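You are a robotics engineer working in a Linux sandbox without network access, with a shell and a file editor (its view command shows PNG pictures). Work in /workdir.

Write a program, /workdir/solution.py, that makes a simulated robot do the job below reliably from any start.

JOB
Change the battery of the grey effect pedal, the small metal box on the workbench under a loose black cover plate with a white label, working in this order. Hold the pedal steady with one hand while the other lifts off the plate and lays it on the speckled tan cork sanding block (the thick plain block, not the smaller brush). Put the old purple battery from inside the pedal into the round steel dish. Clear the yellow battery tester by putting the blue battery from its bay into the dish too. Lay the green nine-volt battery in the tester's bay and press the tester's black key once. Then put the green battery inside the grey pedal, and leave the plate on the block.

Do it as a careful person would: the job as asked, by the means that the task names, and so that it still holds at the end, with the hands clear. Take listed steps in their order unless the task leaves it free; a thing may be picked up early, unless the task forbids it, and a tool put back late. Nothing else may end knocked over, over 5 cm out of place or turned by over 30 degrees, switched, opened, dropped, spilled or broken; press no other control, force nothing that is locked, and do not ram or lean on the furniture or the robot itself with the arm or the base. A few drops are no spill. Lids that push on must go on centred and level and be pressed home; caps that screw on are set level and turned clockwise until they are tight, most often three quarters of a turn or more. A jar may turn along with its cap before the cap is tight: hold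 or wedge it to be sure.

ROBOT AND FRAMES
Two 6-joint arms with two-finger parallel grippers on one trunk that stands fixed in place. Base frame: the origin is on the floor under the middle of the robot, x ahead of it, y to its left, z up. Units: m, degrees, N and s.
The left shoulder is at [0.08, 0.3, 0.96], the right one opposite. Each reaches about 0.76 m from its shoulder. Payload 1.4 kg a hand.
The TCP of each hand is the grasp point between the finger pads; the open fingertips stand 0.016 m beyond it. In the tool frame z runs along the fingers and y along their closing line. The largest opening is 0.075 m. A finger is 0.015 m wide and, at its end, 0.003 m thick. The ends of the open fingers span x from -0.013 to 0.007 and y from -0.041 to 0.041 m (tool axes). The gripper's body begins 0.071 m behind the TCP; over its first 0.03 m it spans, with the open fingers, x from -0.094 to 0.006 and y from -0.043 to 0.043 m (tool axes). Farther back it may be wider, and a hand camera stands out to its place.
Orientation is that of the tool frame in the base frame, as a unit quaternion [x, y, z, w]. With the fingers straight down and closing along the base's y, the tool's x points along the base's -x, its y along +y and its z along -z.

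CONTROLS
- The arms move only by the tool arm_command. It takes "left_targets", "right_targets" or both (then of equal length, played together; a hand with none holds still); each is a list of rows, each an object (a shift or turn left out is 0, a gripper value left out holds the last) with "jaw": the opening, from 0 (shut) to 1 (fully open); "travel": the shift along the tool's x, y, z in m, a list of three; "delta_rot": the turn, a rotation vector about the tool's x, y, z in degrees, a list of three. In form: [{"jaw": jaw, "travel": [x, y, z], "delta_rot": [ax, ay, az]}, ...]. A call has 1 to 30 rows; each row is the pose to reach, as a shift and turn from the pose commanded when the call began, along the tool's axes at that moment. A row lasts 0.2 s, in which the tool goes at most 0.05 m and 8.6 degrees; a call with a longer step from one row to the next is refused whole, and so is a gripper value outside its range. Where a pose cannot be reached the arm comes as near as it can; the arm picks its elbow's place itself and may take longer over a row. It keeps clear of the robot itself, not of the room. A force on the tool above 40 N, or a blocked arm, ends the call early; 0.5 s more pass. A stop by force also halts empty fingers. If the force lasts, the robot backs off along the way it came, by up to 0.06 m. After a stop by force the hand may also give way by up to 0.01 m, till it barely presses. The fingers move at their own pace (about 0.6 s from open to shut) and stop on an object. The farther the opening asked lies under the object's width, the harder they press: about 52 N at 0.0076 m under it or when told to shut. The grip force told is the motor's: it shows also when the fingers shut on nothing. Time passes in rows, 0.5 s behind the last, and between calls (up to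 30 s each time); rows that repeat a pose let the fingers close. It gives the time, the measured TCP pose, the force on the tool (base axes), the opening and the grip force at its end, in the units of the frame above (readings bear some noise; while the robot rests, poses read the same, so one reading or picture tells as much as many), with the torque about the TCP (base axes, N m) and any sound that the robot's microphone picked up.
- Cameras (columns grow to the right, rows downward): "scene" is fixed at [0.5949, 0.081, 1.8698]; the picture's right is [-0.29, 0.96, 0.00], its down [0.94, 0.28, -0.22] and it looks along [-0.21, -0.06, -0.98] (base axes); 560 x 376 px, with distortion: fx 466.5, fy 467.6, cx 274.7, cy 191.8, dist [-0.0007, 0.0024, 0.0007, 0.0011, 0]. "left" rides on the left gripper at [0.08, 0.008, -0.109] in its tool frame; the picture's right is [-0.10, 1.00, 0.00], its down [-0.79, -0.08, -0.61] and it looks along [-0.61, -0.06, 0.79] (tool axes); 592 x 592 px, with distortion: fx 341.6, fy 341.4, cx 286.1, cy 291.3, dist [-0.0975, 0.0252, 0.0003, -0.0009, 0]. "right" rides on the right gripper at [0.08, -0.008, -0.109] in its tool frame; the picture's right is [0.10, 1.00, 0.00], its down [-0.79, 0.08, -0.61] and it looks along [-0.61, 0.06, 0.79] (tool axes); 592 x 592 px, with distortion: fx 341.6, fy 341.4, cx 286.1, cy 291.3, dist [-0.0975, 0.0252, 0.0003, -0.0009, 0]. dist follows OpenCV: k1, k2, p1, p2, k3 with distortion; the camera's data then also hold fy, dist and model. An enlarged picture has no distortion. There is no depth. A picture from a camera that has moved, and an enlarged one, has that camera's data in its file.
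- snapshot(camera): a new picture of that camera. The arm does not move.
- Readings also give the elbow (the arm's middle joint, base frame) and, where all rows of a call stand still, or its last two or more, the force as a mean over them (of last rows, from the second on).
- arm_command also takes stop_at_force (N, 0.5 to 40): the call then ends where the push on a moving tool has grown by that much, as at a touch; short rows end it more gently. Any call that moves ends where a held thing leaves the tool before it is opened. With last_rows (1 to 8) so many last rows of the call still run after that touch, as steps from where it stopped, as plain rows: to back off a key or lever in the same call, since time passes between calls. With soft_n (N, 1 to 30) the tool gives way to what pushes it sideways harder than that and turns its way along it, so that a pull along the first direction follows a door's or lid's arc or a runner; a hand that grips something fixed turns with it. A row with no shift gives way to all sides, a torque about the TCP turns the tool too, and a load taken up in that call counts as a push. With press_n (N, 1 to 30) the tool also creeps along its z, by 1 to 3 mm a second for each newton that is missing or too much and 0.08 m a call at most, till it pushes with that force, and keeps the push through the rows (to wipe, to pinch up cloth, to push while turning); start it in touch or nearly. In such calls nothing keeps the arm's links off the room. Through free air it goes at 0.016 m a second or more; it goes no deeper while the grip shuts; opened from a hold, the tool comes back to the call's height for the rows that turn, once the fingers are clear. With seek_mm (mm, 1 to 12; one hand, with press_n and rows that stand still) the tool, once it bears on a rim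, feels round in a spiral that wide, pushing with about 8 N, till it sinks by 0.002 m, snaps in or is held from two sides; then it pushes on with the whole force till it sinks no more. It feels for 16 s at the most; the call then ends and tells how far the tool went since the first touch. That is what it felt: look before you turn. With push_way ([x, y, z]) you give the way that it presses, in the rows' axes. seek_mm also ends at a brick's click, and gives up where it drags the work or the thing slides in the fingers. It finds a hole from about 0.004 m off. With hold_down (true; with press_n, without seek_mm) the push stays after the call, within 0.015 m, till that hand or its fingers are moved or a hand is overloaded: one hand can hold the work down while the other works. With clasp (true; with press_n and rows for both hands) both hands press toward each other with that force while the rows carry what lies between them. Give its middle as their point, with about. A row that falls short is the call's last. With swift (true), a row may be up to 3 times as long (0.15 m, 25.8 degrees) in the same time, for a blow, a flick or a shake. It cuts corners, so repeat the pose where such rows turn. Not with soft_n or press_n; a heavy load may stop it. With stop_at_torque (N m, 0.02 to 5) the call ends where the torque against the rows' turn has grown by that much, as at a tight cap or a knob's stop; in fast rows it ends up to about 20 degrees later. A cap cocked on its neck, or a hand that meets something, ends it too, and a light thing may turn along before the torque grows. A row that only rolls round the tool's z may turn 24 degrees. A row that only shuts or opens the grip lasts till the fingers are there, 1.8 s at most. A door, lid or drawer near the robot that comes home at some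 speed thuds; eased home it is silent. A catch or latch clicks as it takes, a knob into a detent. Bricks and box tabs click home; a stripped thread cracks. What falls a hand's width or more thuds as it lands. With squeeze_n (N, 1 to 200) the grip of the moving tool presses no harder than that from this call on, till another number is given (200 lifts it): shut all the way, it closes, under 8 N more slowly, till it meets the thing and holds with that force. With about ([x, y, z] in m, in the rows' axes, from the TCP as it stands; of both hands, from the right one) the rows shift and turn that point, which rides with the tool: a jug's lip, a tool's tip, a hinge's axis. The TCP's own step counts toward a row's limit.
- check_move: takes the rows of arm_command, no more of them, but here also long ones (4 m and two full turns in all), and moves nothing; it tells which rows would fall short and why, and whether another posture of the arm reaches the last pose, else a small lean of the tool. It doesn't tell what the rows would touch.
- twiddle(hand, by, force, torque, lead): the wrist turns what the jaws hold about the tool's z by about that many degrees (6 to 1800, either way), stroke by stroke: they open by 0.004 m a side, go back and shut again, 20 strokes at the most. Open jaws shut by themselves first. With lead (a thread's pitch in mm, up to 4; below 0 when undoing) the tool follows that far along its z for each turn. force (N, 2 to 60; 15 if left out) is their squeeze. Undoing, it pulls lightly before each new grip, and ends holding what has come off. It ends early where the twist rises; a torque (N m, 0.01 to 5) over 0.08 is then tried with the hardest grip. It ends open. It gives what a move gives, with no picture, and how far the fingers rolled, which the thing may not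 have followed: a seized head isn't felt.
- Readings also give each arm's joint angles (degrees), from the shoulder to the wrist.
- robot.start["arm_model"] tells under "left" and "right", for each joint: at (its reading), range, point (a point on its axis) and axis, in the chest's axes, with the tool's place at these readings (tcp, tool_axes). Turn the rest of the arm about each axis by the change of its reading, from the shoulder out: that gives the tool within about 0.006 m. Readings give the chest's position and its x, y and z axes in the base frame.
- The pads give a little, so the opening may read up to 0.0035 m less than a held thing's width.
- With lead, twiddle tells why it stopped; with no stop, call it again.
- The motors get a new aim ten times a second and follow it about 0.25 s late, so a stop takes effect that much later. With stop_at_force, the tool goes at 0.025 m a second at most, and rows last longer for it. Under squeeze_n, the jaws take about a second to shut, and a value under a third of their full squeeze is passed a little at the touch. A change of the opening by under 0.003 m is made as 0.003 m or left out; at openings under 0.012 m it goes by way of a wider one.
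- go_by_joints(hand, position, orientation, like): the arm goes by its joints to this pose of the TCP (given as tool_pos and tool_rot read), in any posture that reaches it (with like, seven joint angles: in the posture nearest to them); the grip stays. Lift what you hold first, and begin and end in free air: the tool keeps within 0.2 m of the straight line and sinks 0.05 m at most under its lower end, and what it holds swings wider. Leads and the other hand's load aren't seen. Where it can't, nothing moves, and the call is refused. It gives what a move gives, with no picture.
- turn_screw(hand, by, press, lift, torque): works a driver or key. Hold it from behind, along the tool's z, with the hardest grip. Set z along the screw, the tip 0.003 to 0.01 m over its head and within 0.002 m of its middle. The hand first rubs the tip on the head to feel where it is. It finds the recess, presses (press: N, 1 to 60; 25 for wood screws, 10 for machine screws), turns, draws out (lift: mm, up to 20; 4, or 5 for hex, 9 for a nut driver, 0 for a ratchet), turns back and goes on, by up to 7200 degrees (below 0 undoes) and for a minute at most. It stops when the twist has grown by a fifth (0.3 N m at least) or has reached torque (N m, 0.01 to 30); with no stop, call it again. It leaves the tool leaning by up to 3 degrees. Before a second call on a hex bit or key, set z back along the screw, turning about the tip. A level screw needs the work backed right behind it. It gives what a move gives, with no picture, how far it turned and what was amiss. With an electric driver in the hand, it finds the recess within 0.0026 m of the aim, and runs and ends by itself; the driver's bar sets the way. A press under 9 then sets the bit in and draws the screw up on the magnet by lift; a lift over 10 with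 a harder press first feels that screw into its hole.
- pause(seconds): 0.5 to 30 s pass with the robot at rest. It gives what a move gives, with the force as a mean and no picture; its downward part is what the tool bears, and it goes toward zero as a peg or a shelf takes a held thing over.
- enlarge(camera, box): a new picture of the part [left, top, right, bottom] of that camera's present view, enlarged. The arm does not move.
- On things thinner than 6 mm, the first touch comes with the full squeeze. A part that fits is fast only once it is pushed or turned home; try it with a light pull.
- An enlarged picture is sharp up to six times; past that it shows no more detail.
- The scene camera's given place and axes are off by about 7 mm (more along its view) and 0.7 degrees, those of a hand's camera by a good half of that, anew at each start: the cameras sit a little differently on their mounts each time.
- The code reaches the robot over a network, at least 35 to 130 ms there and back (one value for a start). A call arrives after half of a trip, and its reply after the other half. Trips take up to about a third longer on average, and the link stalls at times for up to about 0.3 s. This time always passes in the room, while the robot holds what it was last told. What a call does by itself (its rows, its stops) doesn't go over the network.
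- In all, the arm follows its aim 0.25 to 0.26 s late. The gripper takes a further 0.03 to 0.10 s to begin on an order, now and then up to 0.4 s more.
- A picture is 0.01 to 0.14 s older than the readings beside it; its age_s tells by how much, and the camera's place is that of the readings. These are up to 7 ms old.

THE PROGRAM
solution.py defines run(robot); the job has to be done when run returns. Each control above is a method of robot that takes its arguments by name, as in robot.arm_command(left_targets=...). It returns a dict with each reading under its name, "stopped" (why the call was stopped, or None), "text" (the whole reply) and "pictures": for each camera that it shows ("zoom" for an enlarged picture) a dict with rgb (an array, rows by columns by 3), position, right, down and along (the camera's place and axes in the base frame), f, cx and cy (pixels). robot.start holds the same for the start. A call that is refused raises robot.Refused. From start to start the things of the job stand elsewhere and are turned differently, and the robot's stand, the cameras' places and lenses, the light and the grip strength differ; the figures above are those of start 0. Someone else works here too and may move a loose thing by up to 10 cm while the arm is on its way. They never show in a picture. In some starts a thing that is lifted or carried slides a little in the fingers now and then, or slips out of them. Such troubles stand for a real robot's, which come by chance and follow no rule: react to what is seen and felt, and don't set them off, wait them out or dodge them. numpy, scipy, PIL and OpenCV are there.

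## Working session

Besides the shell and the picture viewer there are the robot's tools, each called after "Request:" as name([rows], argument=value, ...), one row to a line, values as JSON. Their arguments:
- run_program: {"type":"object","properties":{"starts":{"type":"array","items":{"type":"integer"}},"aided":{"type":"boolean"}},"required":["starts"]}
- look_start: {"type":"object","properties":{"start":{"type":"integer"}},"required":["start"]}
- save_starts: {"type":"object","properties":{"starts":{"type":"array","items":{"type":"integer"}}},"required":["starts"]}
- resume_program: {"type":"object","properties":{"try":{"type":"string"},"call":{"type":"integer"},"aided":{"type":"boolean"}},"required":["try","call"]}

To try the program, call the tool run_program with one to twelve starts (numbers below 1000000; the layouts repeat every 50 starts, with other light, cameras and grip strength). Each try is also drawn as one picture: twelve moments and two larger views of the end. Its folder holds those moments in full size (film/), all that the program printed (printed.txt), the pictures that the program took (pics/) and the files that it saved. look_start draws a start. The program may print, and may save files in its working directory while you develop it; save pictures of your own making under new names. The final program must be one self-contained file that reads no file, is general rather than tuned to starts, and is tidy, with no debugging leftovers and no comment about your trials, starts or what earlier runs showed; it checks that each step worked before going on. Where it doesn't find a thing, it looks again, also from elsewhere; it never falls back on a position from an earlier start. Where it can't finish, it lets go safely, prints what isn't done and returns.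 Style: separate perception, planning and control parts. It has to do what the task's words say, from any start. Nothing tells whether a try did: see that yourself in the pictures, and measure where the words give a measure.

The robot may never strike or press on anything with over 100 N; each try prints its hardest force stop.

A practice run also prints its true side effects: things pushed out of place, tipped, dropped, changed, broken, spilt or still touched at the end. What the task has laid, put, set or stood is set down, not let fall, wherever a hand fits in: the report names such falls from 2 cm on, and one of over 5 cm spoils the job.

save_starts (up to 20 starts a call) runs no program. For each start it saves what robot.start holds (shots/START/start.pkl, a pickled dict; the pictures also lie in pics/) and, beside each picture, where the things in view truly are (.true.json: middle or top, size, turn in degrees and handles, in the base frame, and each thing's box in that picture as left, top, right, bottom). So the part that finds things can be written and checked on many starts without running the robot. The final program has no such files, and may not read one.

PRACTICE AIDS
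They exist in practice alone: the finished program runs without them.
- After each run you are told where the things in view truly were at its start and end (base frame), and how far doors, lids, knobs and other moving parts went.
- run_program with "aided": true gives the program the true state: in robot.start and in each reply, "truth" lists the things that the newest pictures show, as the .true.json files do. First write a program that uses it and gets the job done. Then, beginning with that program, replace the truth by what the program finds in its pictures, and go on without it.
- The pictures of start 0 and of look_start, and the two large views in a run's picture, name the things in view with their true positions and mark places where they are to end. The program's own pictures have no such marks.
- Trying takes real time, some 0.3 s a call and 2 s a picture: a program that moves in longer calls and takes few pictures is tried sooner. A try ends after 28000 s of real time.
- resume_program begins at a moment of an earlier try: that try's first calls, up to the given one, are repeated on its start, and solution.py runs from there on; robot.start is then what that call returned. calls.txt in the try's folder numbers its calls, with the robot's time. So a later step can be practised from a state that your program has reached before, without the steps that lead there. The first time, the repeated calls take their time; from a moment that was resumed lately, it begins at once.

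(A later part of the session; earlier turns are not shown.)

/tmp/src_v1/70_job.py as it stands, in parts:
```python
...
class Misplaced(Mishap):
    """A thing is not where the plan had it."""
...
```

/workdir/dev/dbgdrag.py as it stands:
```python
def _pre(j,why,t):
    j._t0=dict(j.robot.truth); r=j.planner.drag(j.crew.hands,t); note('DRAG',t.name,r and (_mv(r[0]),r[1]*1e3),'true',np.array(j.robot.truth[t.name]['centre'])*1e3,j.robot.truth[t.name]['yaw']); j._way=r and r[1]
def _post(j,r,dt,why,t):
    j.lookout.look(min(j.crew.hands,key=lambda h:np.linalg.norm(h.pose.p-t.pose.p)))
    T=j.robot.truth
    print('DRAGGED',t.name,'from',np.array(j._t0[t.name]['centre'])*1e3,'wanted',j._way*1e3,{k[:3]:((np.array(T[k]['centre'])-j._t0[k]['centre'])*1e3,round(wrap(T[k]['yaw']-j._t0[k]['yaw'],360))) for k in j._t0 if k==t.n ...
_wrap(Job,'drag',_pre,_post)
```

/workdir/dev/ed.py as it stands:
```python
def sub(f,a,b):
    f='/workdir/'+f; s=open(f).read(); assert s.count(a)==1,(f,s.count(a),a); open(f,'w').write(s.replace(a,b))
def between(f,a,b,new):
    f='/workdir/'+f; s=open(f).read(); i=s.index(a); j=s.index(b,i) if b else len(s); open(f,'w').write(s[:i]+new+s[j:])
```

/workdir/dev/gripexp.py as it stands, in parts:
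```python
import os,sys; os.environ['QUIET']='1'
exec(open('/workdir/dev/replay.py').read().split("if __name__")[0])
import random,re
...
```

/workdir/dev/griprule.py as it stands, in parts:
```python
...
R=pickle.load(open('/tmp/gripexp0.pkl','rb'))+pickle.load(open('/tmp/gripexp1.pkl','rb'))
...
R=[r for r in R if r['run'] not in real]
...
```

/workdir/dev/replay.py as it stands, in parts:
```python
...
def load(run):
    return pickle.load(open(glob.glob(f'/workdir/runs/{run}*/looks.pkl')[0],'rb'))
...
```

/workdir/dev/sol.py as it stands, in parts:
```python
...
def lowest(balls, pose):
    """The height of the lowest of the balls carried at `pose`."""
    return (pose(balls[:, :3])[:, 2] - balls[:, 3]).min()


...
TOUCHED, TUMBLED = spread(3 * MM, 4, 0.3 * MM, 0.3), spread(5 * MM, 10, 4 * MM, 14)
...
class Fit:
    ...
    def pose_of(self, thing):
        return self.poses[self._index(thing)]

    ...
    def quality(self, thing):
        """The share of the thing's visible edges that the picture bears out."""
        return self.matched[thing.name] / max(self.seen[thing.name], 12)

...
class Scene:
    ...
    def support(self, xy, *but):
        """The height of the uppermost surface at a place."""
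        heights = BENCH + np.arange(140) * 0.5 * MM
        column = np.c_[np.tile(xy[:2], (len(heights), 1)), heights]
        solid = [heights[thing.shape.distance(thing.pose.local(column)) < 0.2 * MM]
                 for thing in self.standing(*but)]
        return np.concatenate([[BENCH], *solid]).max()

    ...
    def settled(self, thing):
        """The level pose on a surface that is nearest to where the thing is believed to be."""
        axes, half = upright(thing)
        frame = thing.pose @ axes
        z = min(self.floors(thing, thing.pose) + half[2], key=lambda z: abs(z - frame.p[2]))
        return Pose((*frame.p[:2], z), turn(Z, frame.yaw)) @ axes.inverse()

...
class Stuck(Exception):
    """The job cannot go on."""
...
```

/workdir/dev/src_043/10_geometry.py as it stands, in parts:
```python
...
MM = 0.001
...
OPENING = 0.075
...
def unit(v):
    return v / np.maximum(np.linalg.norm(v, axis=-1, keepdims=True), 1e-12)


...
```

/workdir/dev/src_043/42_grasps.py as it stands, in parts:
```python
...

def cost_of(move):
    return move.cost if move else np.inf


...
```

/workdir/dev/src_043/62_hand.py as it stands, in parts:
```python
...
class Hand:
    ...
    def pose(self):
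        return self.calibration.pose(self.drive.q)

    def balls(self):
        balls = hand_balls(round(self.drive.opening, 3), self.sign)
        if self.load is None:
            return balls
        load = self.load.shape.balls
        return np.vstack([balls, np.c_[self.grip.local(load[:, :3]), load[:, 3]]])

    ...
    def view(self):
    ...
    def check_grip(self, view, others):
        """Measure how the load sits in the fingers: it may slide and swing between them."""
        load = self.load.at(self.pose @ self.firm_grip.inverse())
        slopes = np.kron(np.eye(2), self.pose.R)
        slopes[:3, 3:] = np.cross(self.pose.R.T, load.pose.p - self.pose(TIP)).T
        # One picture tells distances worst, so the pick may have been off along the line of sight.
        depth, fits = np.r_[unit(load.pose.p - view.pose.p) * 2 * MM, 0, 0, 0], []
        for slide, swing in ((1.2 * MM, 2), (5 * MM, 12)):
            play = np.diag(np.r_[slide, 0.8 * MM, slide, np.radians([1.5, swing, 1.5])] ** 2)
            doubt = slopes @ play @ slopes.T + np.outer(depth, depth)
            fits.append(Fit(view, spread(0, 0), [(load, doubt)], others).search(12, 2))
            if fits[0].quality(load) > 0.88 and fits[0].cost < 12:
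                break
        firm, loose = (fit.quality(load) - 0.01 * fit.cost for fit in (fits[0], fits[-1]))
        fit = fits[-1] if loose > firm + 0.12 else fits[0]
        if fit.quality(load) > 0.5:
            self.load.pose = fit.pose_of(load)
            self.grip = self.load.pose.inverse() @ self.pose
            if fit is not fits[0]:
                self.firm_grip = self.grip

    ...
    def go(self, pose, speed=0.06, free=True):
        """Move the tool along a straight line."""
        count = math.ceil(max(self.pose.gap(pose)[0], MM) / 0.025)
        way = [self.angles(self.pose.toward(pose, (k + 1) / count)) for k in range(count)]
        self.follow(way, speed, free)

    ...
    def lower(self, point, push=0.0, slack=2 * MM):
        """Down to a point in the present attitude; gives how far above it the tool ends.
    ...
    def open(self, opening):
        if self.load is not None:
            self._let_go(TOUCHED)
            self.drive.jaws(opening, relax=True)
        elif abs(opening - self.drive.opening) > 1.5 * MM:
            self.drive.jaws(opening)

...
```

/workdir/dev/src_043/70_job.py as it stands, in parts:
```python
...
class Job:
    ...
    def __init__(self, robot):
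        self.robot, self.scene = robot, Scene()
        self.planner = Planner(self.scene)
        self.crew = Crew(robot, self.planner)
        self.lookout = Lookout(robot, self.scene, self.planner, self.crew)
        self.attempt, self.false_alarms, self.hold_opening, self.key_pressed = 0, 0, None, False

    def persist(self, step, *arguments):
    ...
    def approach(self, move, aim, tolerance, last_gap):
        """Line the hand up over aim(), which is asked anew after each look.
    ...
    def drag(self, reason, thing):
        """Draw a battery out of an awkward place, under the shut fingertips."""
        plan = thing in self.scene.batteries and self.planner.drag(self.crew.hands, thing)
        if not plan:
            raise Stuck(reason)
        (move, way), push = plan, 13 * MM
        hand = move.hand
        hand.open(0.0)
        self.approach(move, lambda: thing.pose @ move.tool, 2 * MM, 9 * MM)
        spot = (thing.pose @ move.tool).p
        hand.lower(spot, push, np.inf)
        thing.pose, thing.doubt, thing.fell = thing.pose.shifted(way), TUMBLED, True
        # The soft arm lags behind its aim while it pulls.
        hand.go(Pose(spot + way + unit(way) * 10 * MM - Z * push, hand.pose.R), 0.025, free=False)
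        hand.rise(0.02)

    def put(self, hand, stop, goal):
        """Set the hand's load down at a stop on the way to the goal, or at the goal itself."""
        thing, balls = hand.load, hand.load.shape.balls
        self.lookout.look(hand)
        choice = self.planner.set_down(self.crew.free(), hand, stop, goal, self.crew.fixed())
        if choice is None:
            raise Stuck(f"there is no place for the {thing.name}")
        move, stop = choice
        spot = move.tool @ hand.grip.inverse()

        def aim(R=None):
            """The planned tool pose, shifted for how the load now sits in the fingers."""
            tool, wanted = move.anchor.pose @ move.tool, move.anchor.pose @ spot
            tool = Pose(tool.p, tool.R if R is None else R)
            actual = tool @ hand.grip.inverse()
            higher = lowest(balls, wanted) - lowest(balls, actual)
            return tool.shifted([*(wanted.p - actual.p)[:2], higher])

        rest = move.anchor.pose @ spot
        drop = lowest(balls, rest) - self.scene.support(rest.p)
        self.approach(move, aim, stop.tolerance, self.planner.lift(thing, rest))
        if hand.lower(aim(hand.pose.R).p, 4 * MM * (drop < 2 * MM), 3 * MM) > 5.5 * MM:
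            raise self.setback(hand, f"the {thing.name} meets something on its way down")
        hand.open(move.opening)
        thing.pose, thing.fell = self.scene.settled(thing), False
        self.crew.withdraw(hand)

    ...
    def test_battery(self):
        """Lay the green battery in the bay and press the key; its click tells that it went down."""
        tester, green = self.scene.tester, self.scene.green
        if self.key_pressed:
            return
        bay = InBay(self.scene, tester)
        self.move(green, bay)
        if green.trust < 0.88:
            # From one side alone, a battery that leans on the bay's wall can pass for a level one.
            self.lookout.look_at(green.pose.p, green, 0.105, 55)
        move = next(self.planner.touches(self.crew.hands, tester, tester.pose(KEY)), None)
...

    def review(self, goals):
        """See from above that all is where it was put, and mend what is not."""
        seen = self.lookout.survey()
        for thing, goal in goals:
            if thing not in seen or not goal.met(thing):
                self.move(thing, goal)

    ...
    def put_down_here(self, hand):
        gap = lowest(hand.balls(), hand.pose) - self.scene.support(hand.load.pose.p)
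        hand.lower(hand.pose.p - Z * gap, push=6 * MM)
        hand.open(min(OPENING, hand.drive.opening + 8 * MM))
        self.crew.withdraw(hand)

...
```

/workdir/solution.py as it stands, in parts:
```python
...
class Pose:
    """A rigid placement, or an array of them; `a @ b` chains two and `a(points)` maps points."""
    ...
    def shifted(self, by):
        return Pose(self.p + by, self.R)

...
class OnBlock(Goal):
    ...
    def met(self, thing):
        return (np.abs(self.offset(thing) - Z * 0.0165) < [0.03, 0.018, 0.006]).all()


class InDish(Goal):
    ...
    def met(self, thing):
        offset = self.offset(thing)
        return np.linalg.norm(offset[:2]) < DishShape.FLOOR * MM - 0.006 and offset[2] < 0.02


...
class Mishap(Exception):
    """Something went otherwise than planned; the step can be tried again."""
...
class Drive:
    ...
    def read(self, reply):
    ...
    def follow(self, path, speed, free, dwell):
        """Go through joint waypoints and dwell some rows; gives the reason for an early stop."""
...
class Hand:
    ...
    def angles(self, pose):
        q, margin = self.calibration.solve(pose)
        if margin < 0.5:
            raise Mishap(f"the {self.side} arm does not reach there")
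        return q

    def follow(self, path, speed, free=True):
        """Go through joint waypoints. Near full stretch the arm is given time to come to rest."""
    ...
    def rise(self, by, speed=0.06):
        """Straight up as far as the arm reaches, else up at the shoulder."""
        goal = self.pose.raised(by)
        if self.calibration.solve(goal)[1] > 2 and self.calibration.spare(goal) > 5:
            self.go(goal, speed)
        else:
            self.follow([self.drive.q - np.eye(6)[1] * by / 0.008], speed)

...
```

```bash
cd /workdir && cp -r src dev/src_050 && python3 - <<'EOF'
import sys; sys.path.insert(0,'/workdir/dev')
from ed import *
sub('src/62_hand.py','''        firm, loose = (fit.quality(load) - 0.01 * fit.cost for fit in (fits[0], fits[-1]))
        fit = fits[-1] if loose > firm + 0.12 else fits[0]
''','''        firm, loose = (fit.quality(load) - 0.01 * fit.cost for fit in (fits[0], fits[-1]))
        # A load does not slide upward, and one that is seen end-on shows too little to tell.
        slid = fits[-1].pose_of(load)
        credible = (slid.p[2] - load.pose.p[2] < 1.5 * MM
                    and abs(unit(slid.p - view.pose.p) @ slid.R[:, 0]) < 0.975)
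        fit = fits[-1] if credible and loose > firm + 0.12 else fits[0]
''')
sub('src/70_job.py','''            raise Stuck(f"there is no place for the {thing.name}")
        move, stop = choice''','''            self.put_down_here(hand)
            return
        move, stop = choice''')
sub('src/70_job.py','''        gap = lowest(hand.balls(), hand.pose) - self.scene.support(hand.load.pose.p)
        hand.lower(hand.pose.p - Z * gap, push=6 * MM)
        hand.open(min(OPENING, hand.drive.opening + 8 * MM))
''','''        """Lower the load onto whatever is under it, and let go."""
        thing = hand.load
        gap = lowest(hand.balls(), hand.pose) - self.scene.support(thing.pose.p)
        hand.lower(hand.pose.p - Z * gap, push=6 * MM)
        hand.open(min(OPENING, hand.drive.opening + 8 * MM))
        thing.pose, thing.doubt = self.scene.settled(thing), TUMBLED
''')
EOF
cat dev/griprule.py; cat dev/gripexp.py; cat src/10_geometry.py
```

```text
import pickle,numpy as np
R=pickle.load(open('/tmp/gripexp0.pkl','rb'))+pickle.load(open('/tmp/gripexp1.pkl','rb'))
real={'037_start132','038_start167','038_start160','033_start102','037_start128','037_start150'}
R=[r for r in R if r['run'] not in real]
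def decide(r,ok):
    f,l=r['f'],r['l']
    use=not(f['q']>.88 and f['cost']<12) and l['q']-.01*l['cost']>f['q']-.01*f['cost']+.12 and ok(r)
    c=l if use else f
    return c['e'] if c['q']>.5 else r['e0']
for name,ok in (('now',lambda r:True),('never',lambda r:False),('axis<.975',lambda r:r['l']['axis']<.975),('dz<1.5',lambda r:r['l']['dz']<1.5),('both',lambda r:r['l']['axis']<.975 and r['l']['dz']<1.5),('both+n',lambda r:r['l']['axis']<.975 and r['l']['dz']<1.5 and r['l']['n']>=16),('both2.5',lambda r:r['l']['axis']<.975 and r['l']['dz']<2.5)):
    o=[]
    for k in ('none','d4','d8','a10','a20'):
        e=np.array([decide(r,ok) for r in R if r['kind']==k]); o.append(f"{k}: {e.mean():.2f} >3:{(e>3).sum()} >6:{(e>6).sum()} >9:{(e>9).sum()}")
    print(name.ljust(10),len(e),' | '.join(o))
import os,sys; os.environ['QUIET']='1'
exec(open('/workdir/dev/replay.py').read().split("if __name__")[0])
import random,re
part=int(sys.argv[1]); out=[]
runs=sorted(p.split('/')[-2] for p in glob.glob('/workdir/runs/03[3578]_*/looks.pkl')+glob.glob('/workdir/runs/034_*/looks.pkl')+glob.glob('/workdir/runs/04[0-4]_*/looks.pkl'))[part::2]
rnd=random.Random(part)
for run in runs:
    D=pickle.load(open(f'/workdir/runs/{run}/looks.pkl','rb')); T=open(f'/workdir/runs/{run}/trace.txt').read()
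    slid={int(m) for m in re.findall(r'look #(\d+)[^\n]*\n[^\n]*SLID',T)}
    ref=None
    for l in D['looks']:
        if 'n' not in l or l['kind']!='look': continue
        s=l['hands'][l['side']]
        if not s['load']: ref=None; continue
        if ref is None: ref=Pose(*s['firm'])
        if l['n'] not in slid and rnd.random()>0.12: continue
        try: job,L,by=rebuild(D,l['n'])
        except Exception as e: continue
        hand=getattr(job.crew,l['side']); view=hand.view(); job.scene.fade_lookalikes(view); others=job.scene.standing()
        true=hand.pose@ref.inverse(); R=hand.pose.R; down=unit(-Z+R[:,1]*R[2,1]); tip=hand.pose(Z*0.008)
        sg=rnd.choice((-1,1))
        for name,d,a in (('none',0,0),('d4',4,0),('d8',8,0),('a10',0,10*sg),('a20',1,20*sg)):
            M=turn(R[:,1],a); load=hand.load.at(Pose(tip+M@(true.p-tip)-down*d*MM,M@true.R))
            slopes=np.kron(np.eye(2),R); slopes[:3,3:]=np.cross(R.T,load.pose.p-hand.pose(TIP)).T
            depth=np.r_[unit(load.pose.p-view.pose.p)*2*MM,0,0,0]; pts=load.shape.balls[:,:3]
            err=lambda P:float(np.sqrt(((P(pts)-true(pts))**2).sum(1).mean())*1e3)
            row=dict(run=run,n=l['n'],load=s['load'],slid=l['n'] in slid,kind=name,e0=err(load.pose),n0=len(Edges(view,view.pose,load,others)),axis=abs(float(unit(load.pose.p-view.pose.p)@load.pose.R[:,0])))
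            for tag,slide,swing in (('f',1.2*MM,2),('l',5*MM,12)):
                play=np.diag(np.r_[slide,0.8*MM,slide,np.radians([1.5,swing,1.5])]**2)
                F=Fit(view,spread(0,0),[(load,slopes@play@slopes.T+np.outer(depth,depth))],others).search(12,2); P=F.pose_of(load)
                row[tag]=dict(q=F.quality(load),n=F.seen[load.name],cost=F.cost,e=err(P),dz=(P.p[2]-load.pose.p[2])*1e3,col=float(F.colouring(load)) if load.shape.colour else 1,axis=abs(float(unit(P.p-view.pose.p)@P.R[:,0])))
            out.append(row)
    pickle.dump(out,open(f'/tmp/gripexp{part}.pkl','wb'))
"""Changes the battery of an effect pedal with a two-armed robot.

Perception fits the edges of known shapes to the pictures. That places the things and, with them,
the hands, whose readings are some millimetres and degrees off. Planning chooses grasps, places
and routes that the arms reach with room to spare. Control lines a hand up by its own camera,
checks each step, and takes it up again after a slip or when a thing has been moved.
"""

import collections
import functools
import heapq
import itertools
import math

import cv2
import numpy as np
from scipy.spatial.distance import cdist
from scipy.spatial.transform import Rotation

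# ======================================================================================
# Geometry
# ======================================================================================

MM = 0.001
BENCH = 0.88
OPENING = 0.075
X, Y, Z = np.eye(3)
FINGERS_DOWN = np.diag([-1.0, 1.0, -1.0])


def turn(axis, degrees):
    return Rotation.from_rotvec(np.asarray(axis, float) * math.radians(degrees)).as_matrix()


def rotvec(matrix):
    return Rotation.from_matrix(matrix).as_rotvec()


def unit(v):
    return v / np.maximum(np.linalg.norm(v, axis=-1, keepdims=True), 1e-12)


def ramp(values, low, high):
    return np.clip((values - low) / (high - low), 0, 1)


def wrap(degrees, period=360.0):
    return (degrees + period / 2) % period - period / 2


def lean(yaw, pitch, roll=0.0):
    """Tool axes: fingers down, rolled sideways, swung ahead by pitch, all turned by yaw."""
    return turn(Z, yaw) @ turn(Y, -pitch) @ turn(X, roll) @ FINGERS_DOWN


class Pose:
    """A rigid placement, or an array of them; `a @ b` chains two and `a(points)` maps points."""

    def __init__(self, p=(0.0, 0.0, 0.0), R=np.eye(3)):
        self.p, self.R = np.array(p, float), np.array(R, float)

    @staticmethod
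    def stack(poses):
        return Pose(np.reshape([pose.p for pose in poses], (-1, 3)),
                    np.reshape([pose.R for pose in poses], (-1, 3, 3)))

    def __getitem__(self, index):
        return Pose(self.p[index], self.R[index])

    def __matmul__(self, other):
        return Pose(self.p + (self.R @ other.p[..., None])[..., 0], self.R @ other.R)

    def __call__(self, points):
        return np.asarray(points, float) @ self.R.T + self.p

    def inverse(self):
        return Pose(-self.R.T @ self.p, self.R.T)

    def local(self, points):
        return (np.asarray(points, float) - self.p) @ self.R

    def shifted(self, by):
        return Pose(self.p + by, self.R)

    def raised(self, by):
        return self.shifted(Z * by)

    def nudged(self, twist):
        """Shifted by twist[:3] and turned about its own origin by twist[3:] (base axes)."""
        return Pose(self.p + twist[:3], Rotation.from_rotvec(twist[3:]).as_matrix() @ self.R)

    def twist_to(self, other):
        return np.r_[other.p - self.p, rotvec(other.R @ self.R.T)]

    def toward(self, other, share):
        return self.nudged(self.twist_to(other) * share)

    def gap(self, other):
        """Distance and angle (degrees) to another pose."""
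        twist = self.twist_to(other)
        return np.linalg.norm(twist[:3]), math.degrees(np.linalg.norm(twist[3:]))

    @property
    def yaw(self):
        return math.degrees(math.atan2(self.R[1, 0], self.R[0, 0]))


def spread(shift, degrees, lift=None, tilt=None):
    """Covariance of a twist; height and tilt may have spreads of their own."""
    lift, tilt = shift if lift is None else lift, degrees if tilt is None else tilt
    return np.diag(np.r_[shift, shift, lift, np.radians([tilt, tilt, degrees])] ** 2 + 1e-14)
```

```bash
cd /workdir && python3 - <<'EOF'
import sys; sys.path.insert(0,'/workdir/dev')
from ed import *
sub('src/42_grasps.py','''def cost_of(move):
''','''def stroke(tool):
    """The way to push a key, for each unit of depth. Steep fingers stutter unless led ahead."""
    pitch = math.degrees(math.acos(-tool.R[2, 2]))
    return unit(tool.R[:, 2] * [1, 1, 0]) * min(0.15, 0.03 * (25 - pitch)) - Z


def cost_of(move):
''')
between('src/70_job.py','''        hand = move.hand
        hand.open(0.0)
        self.approach(move, lambda: tester.pose @ move.tool, 1.2 * MM, 9 * MM)
''','''    def review(''','''        hand, way, gap = move.hand, stroke(tester.pose @ move.tool), 9 * MM
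        hand.open(0.0)
        self.approach(move, lambda: (tester.pose @ move.tool).shifted(-(way + Z) * gap),
                      1.2 * MM, gap)
        if not bay.met(green):
            raise Misplaced("the green battery is no longer in the bay")
        self.press_key(hand, (tester.pose @ move.tool).p, way)

    def press_key(self, hand, point, way):
        """One even stroke through a point; the key's click tells that it went down."""
        end = Pose(point + way * self.key_push, hand.pose.R)
        hand.drive.sounds.clear()
        try:
            hand.follow([hand.angles(end)], 0.025, free=False)
            pressed_at = hand.pose
            hand.rise(0.02)
        finally:
            self.key_pressed = any("click" in sound for sound in hand.drive.sounds)
        if not self.key_pressed:
            self.key_push = min(self.key_push + 4 * MM, 24 * MM)
            self.planner.setbacks.append(pressed_at)
            raise Mishap("the key did not click")

''')
sub('src/70_job.py','''        """Lay the green battery in the bay and press the key; its click tells that it went down."""
''','''        """Lay the green battery in the bay and press the key, once."""
''')
sub('src/70_job.py','''        self.attempt, self.false_alarms, self.hold_opening, self.key_pressed = 0, 0, None, False
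''','''        self.attempt, self.false_alarms, self.hold_opening = 0, 0, None
        self.key_push, self.key_pressed = 12 * MM, False
''')
EOF
diff -r dev/src_050 src; awk 'length>100' src/*.py; dev/build.sh dev/dbg.py dev/dbgdrag.py; python3 -c "import ast;ast.parse(open('solution.py').read())"; cat dev/keys.py
```

```text
diff -r dev/src_050/42_grasps.py src/42_grasps.py
70a71,76
> def stroke(tool):
>     """The way to push a key, for each unit of depth. Steep fingers stutter unless led ahead."""
>     pitch = math.degrees(math.acos(-tool.R[2, 2]))
>     return unit(tool.R[:, 2] * [1, 1, 0]) * min(0.15, 0.03 * (25 - pitch)) - Z
> 
> 
diff -r dev/src_050/62_hand.py src/62_hand.py
79c79,83
<         fit = fits[-1] if loose > firm + 0.12 else fits[0]
---
>         # A load does not slide upward, and one that is seen end-on shows too little to tell.
>         slid = fits[-1].pose_of(load)
>         credible = (slid.p[2] - load.pose.p[2] < 1.5 * MM
>                     and abs(unit(slid.p - view.pose.p) @ slid.R[:, 0]) < 0.975)
>         fit = fits[-1] if credible and loose > firm + 0.12 else fits[0]
diff -r dev/src_050/70_job.py src/70_job.py
13c13,14
<         self.attempt, self.false_alarms, self.hold_opening, self.key_pressed = 0, 0, None, False
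---
>         self.attempt, self.false_alarms, self.hold_opening = 0, 0, None
>         self.key_push, self.key_pressed = 12 * MM, False
136c137,138
<             raise Stuck(f"there is no place for the {thing.name}")
---
>             self.put_down_here(hand)
>             return
224c226
<         """Lay the green battery in the bay and press the key; its click tells that it went down."""
---
>         """Lay the green battery in the bay and press the key, once."""
236c238
<         hand = move.hand
---
>         hand, way, gap = move.hand, stroke(tester.pose @ move.tool), 9 * MM
238c240,241
<         self.approach(move, lambda: tester.pose @ move.tool, 1.2 * MM, 9 * MM)
---
>         self.approach(move, lambda: (tester.pose @ move.tool).shifted(-(way + Z) * gap),
>                       1.2 * MM, gap)
240a244,248
>         self.press_key(hand, (tester.pose @ move.tool).p, way)
> 
>     def press_key(self, hand, point, way):
>         """One even stroke through a point; the key's click tells that it went down."""
>         end = Pose(point + way * self.key_push, hand.pose.R)
243,245c251
<             for push in (12 * MM, 24 * MM):
<                 if not any("click" in sound for sound in hand.drive.sounds):
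<                     hand.lower((tester.pose @ move.tool).p, push, np.inf)
---
>             hand.follow([hand.angles(end)], 0.025, free=False)
250a257
>             self.key_push = min(self.key_push + 4 * MM, 24 * MM)
274c281,283
<         gap = lowest(hand.balls(), hand.pose) - self.scene.support(hand.load.pose.p)
---
>         """Lower the load onto whatever is under it, and let go."""
>         thing = hand.load
>         gap = lowest(hand.balls(), hand.pose) - self.scene.support(thing.pose.p)
276a286
>         thing.pose, thing.doubt = self.scene.settled(thing), TUMBLED
import glob,re
rows=[]
for f in sorted(glob.glob('runs/*/trace.txt')):
    L=open(f).read().split('\n')
    ap=None
    for i,l in enumerate(L):
        if l.startswith(' approach') and 'tester' in l and l.rstrip().endswith('open 0'): ap=l
        if 'heard=' in l and 'click' in l and ap:
            m=re.search(r'(left|right) tester.*yaw (-?\d+) pitch (-?\d+)',ap)
            p=re.search(r'rows=(\d+)\s+\[([^]]*)\].*F= \[([^]]*)\]',l)
            off=re.search(r'off by \[([^]]*)\]',L[i+1])
            rows.append((m.group(1),int(m.group(2)),int(m.group(3)),[round(float(v)) for v in p.group(2).split()],p.group(1),p.group(3),off and off.group(1),l.count('click'),f.split('/')[1]))
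rows.sort()
for r in rows:
    if r[0]=='right' and r[-1]>'024': print(*r)
import collections
print(collections.Counter((r[0],r[1],r[2],r[7]) for r in rows))
```

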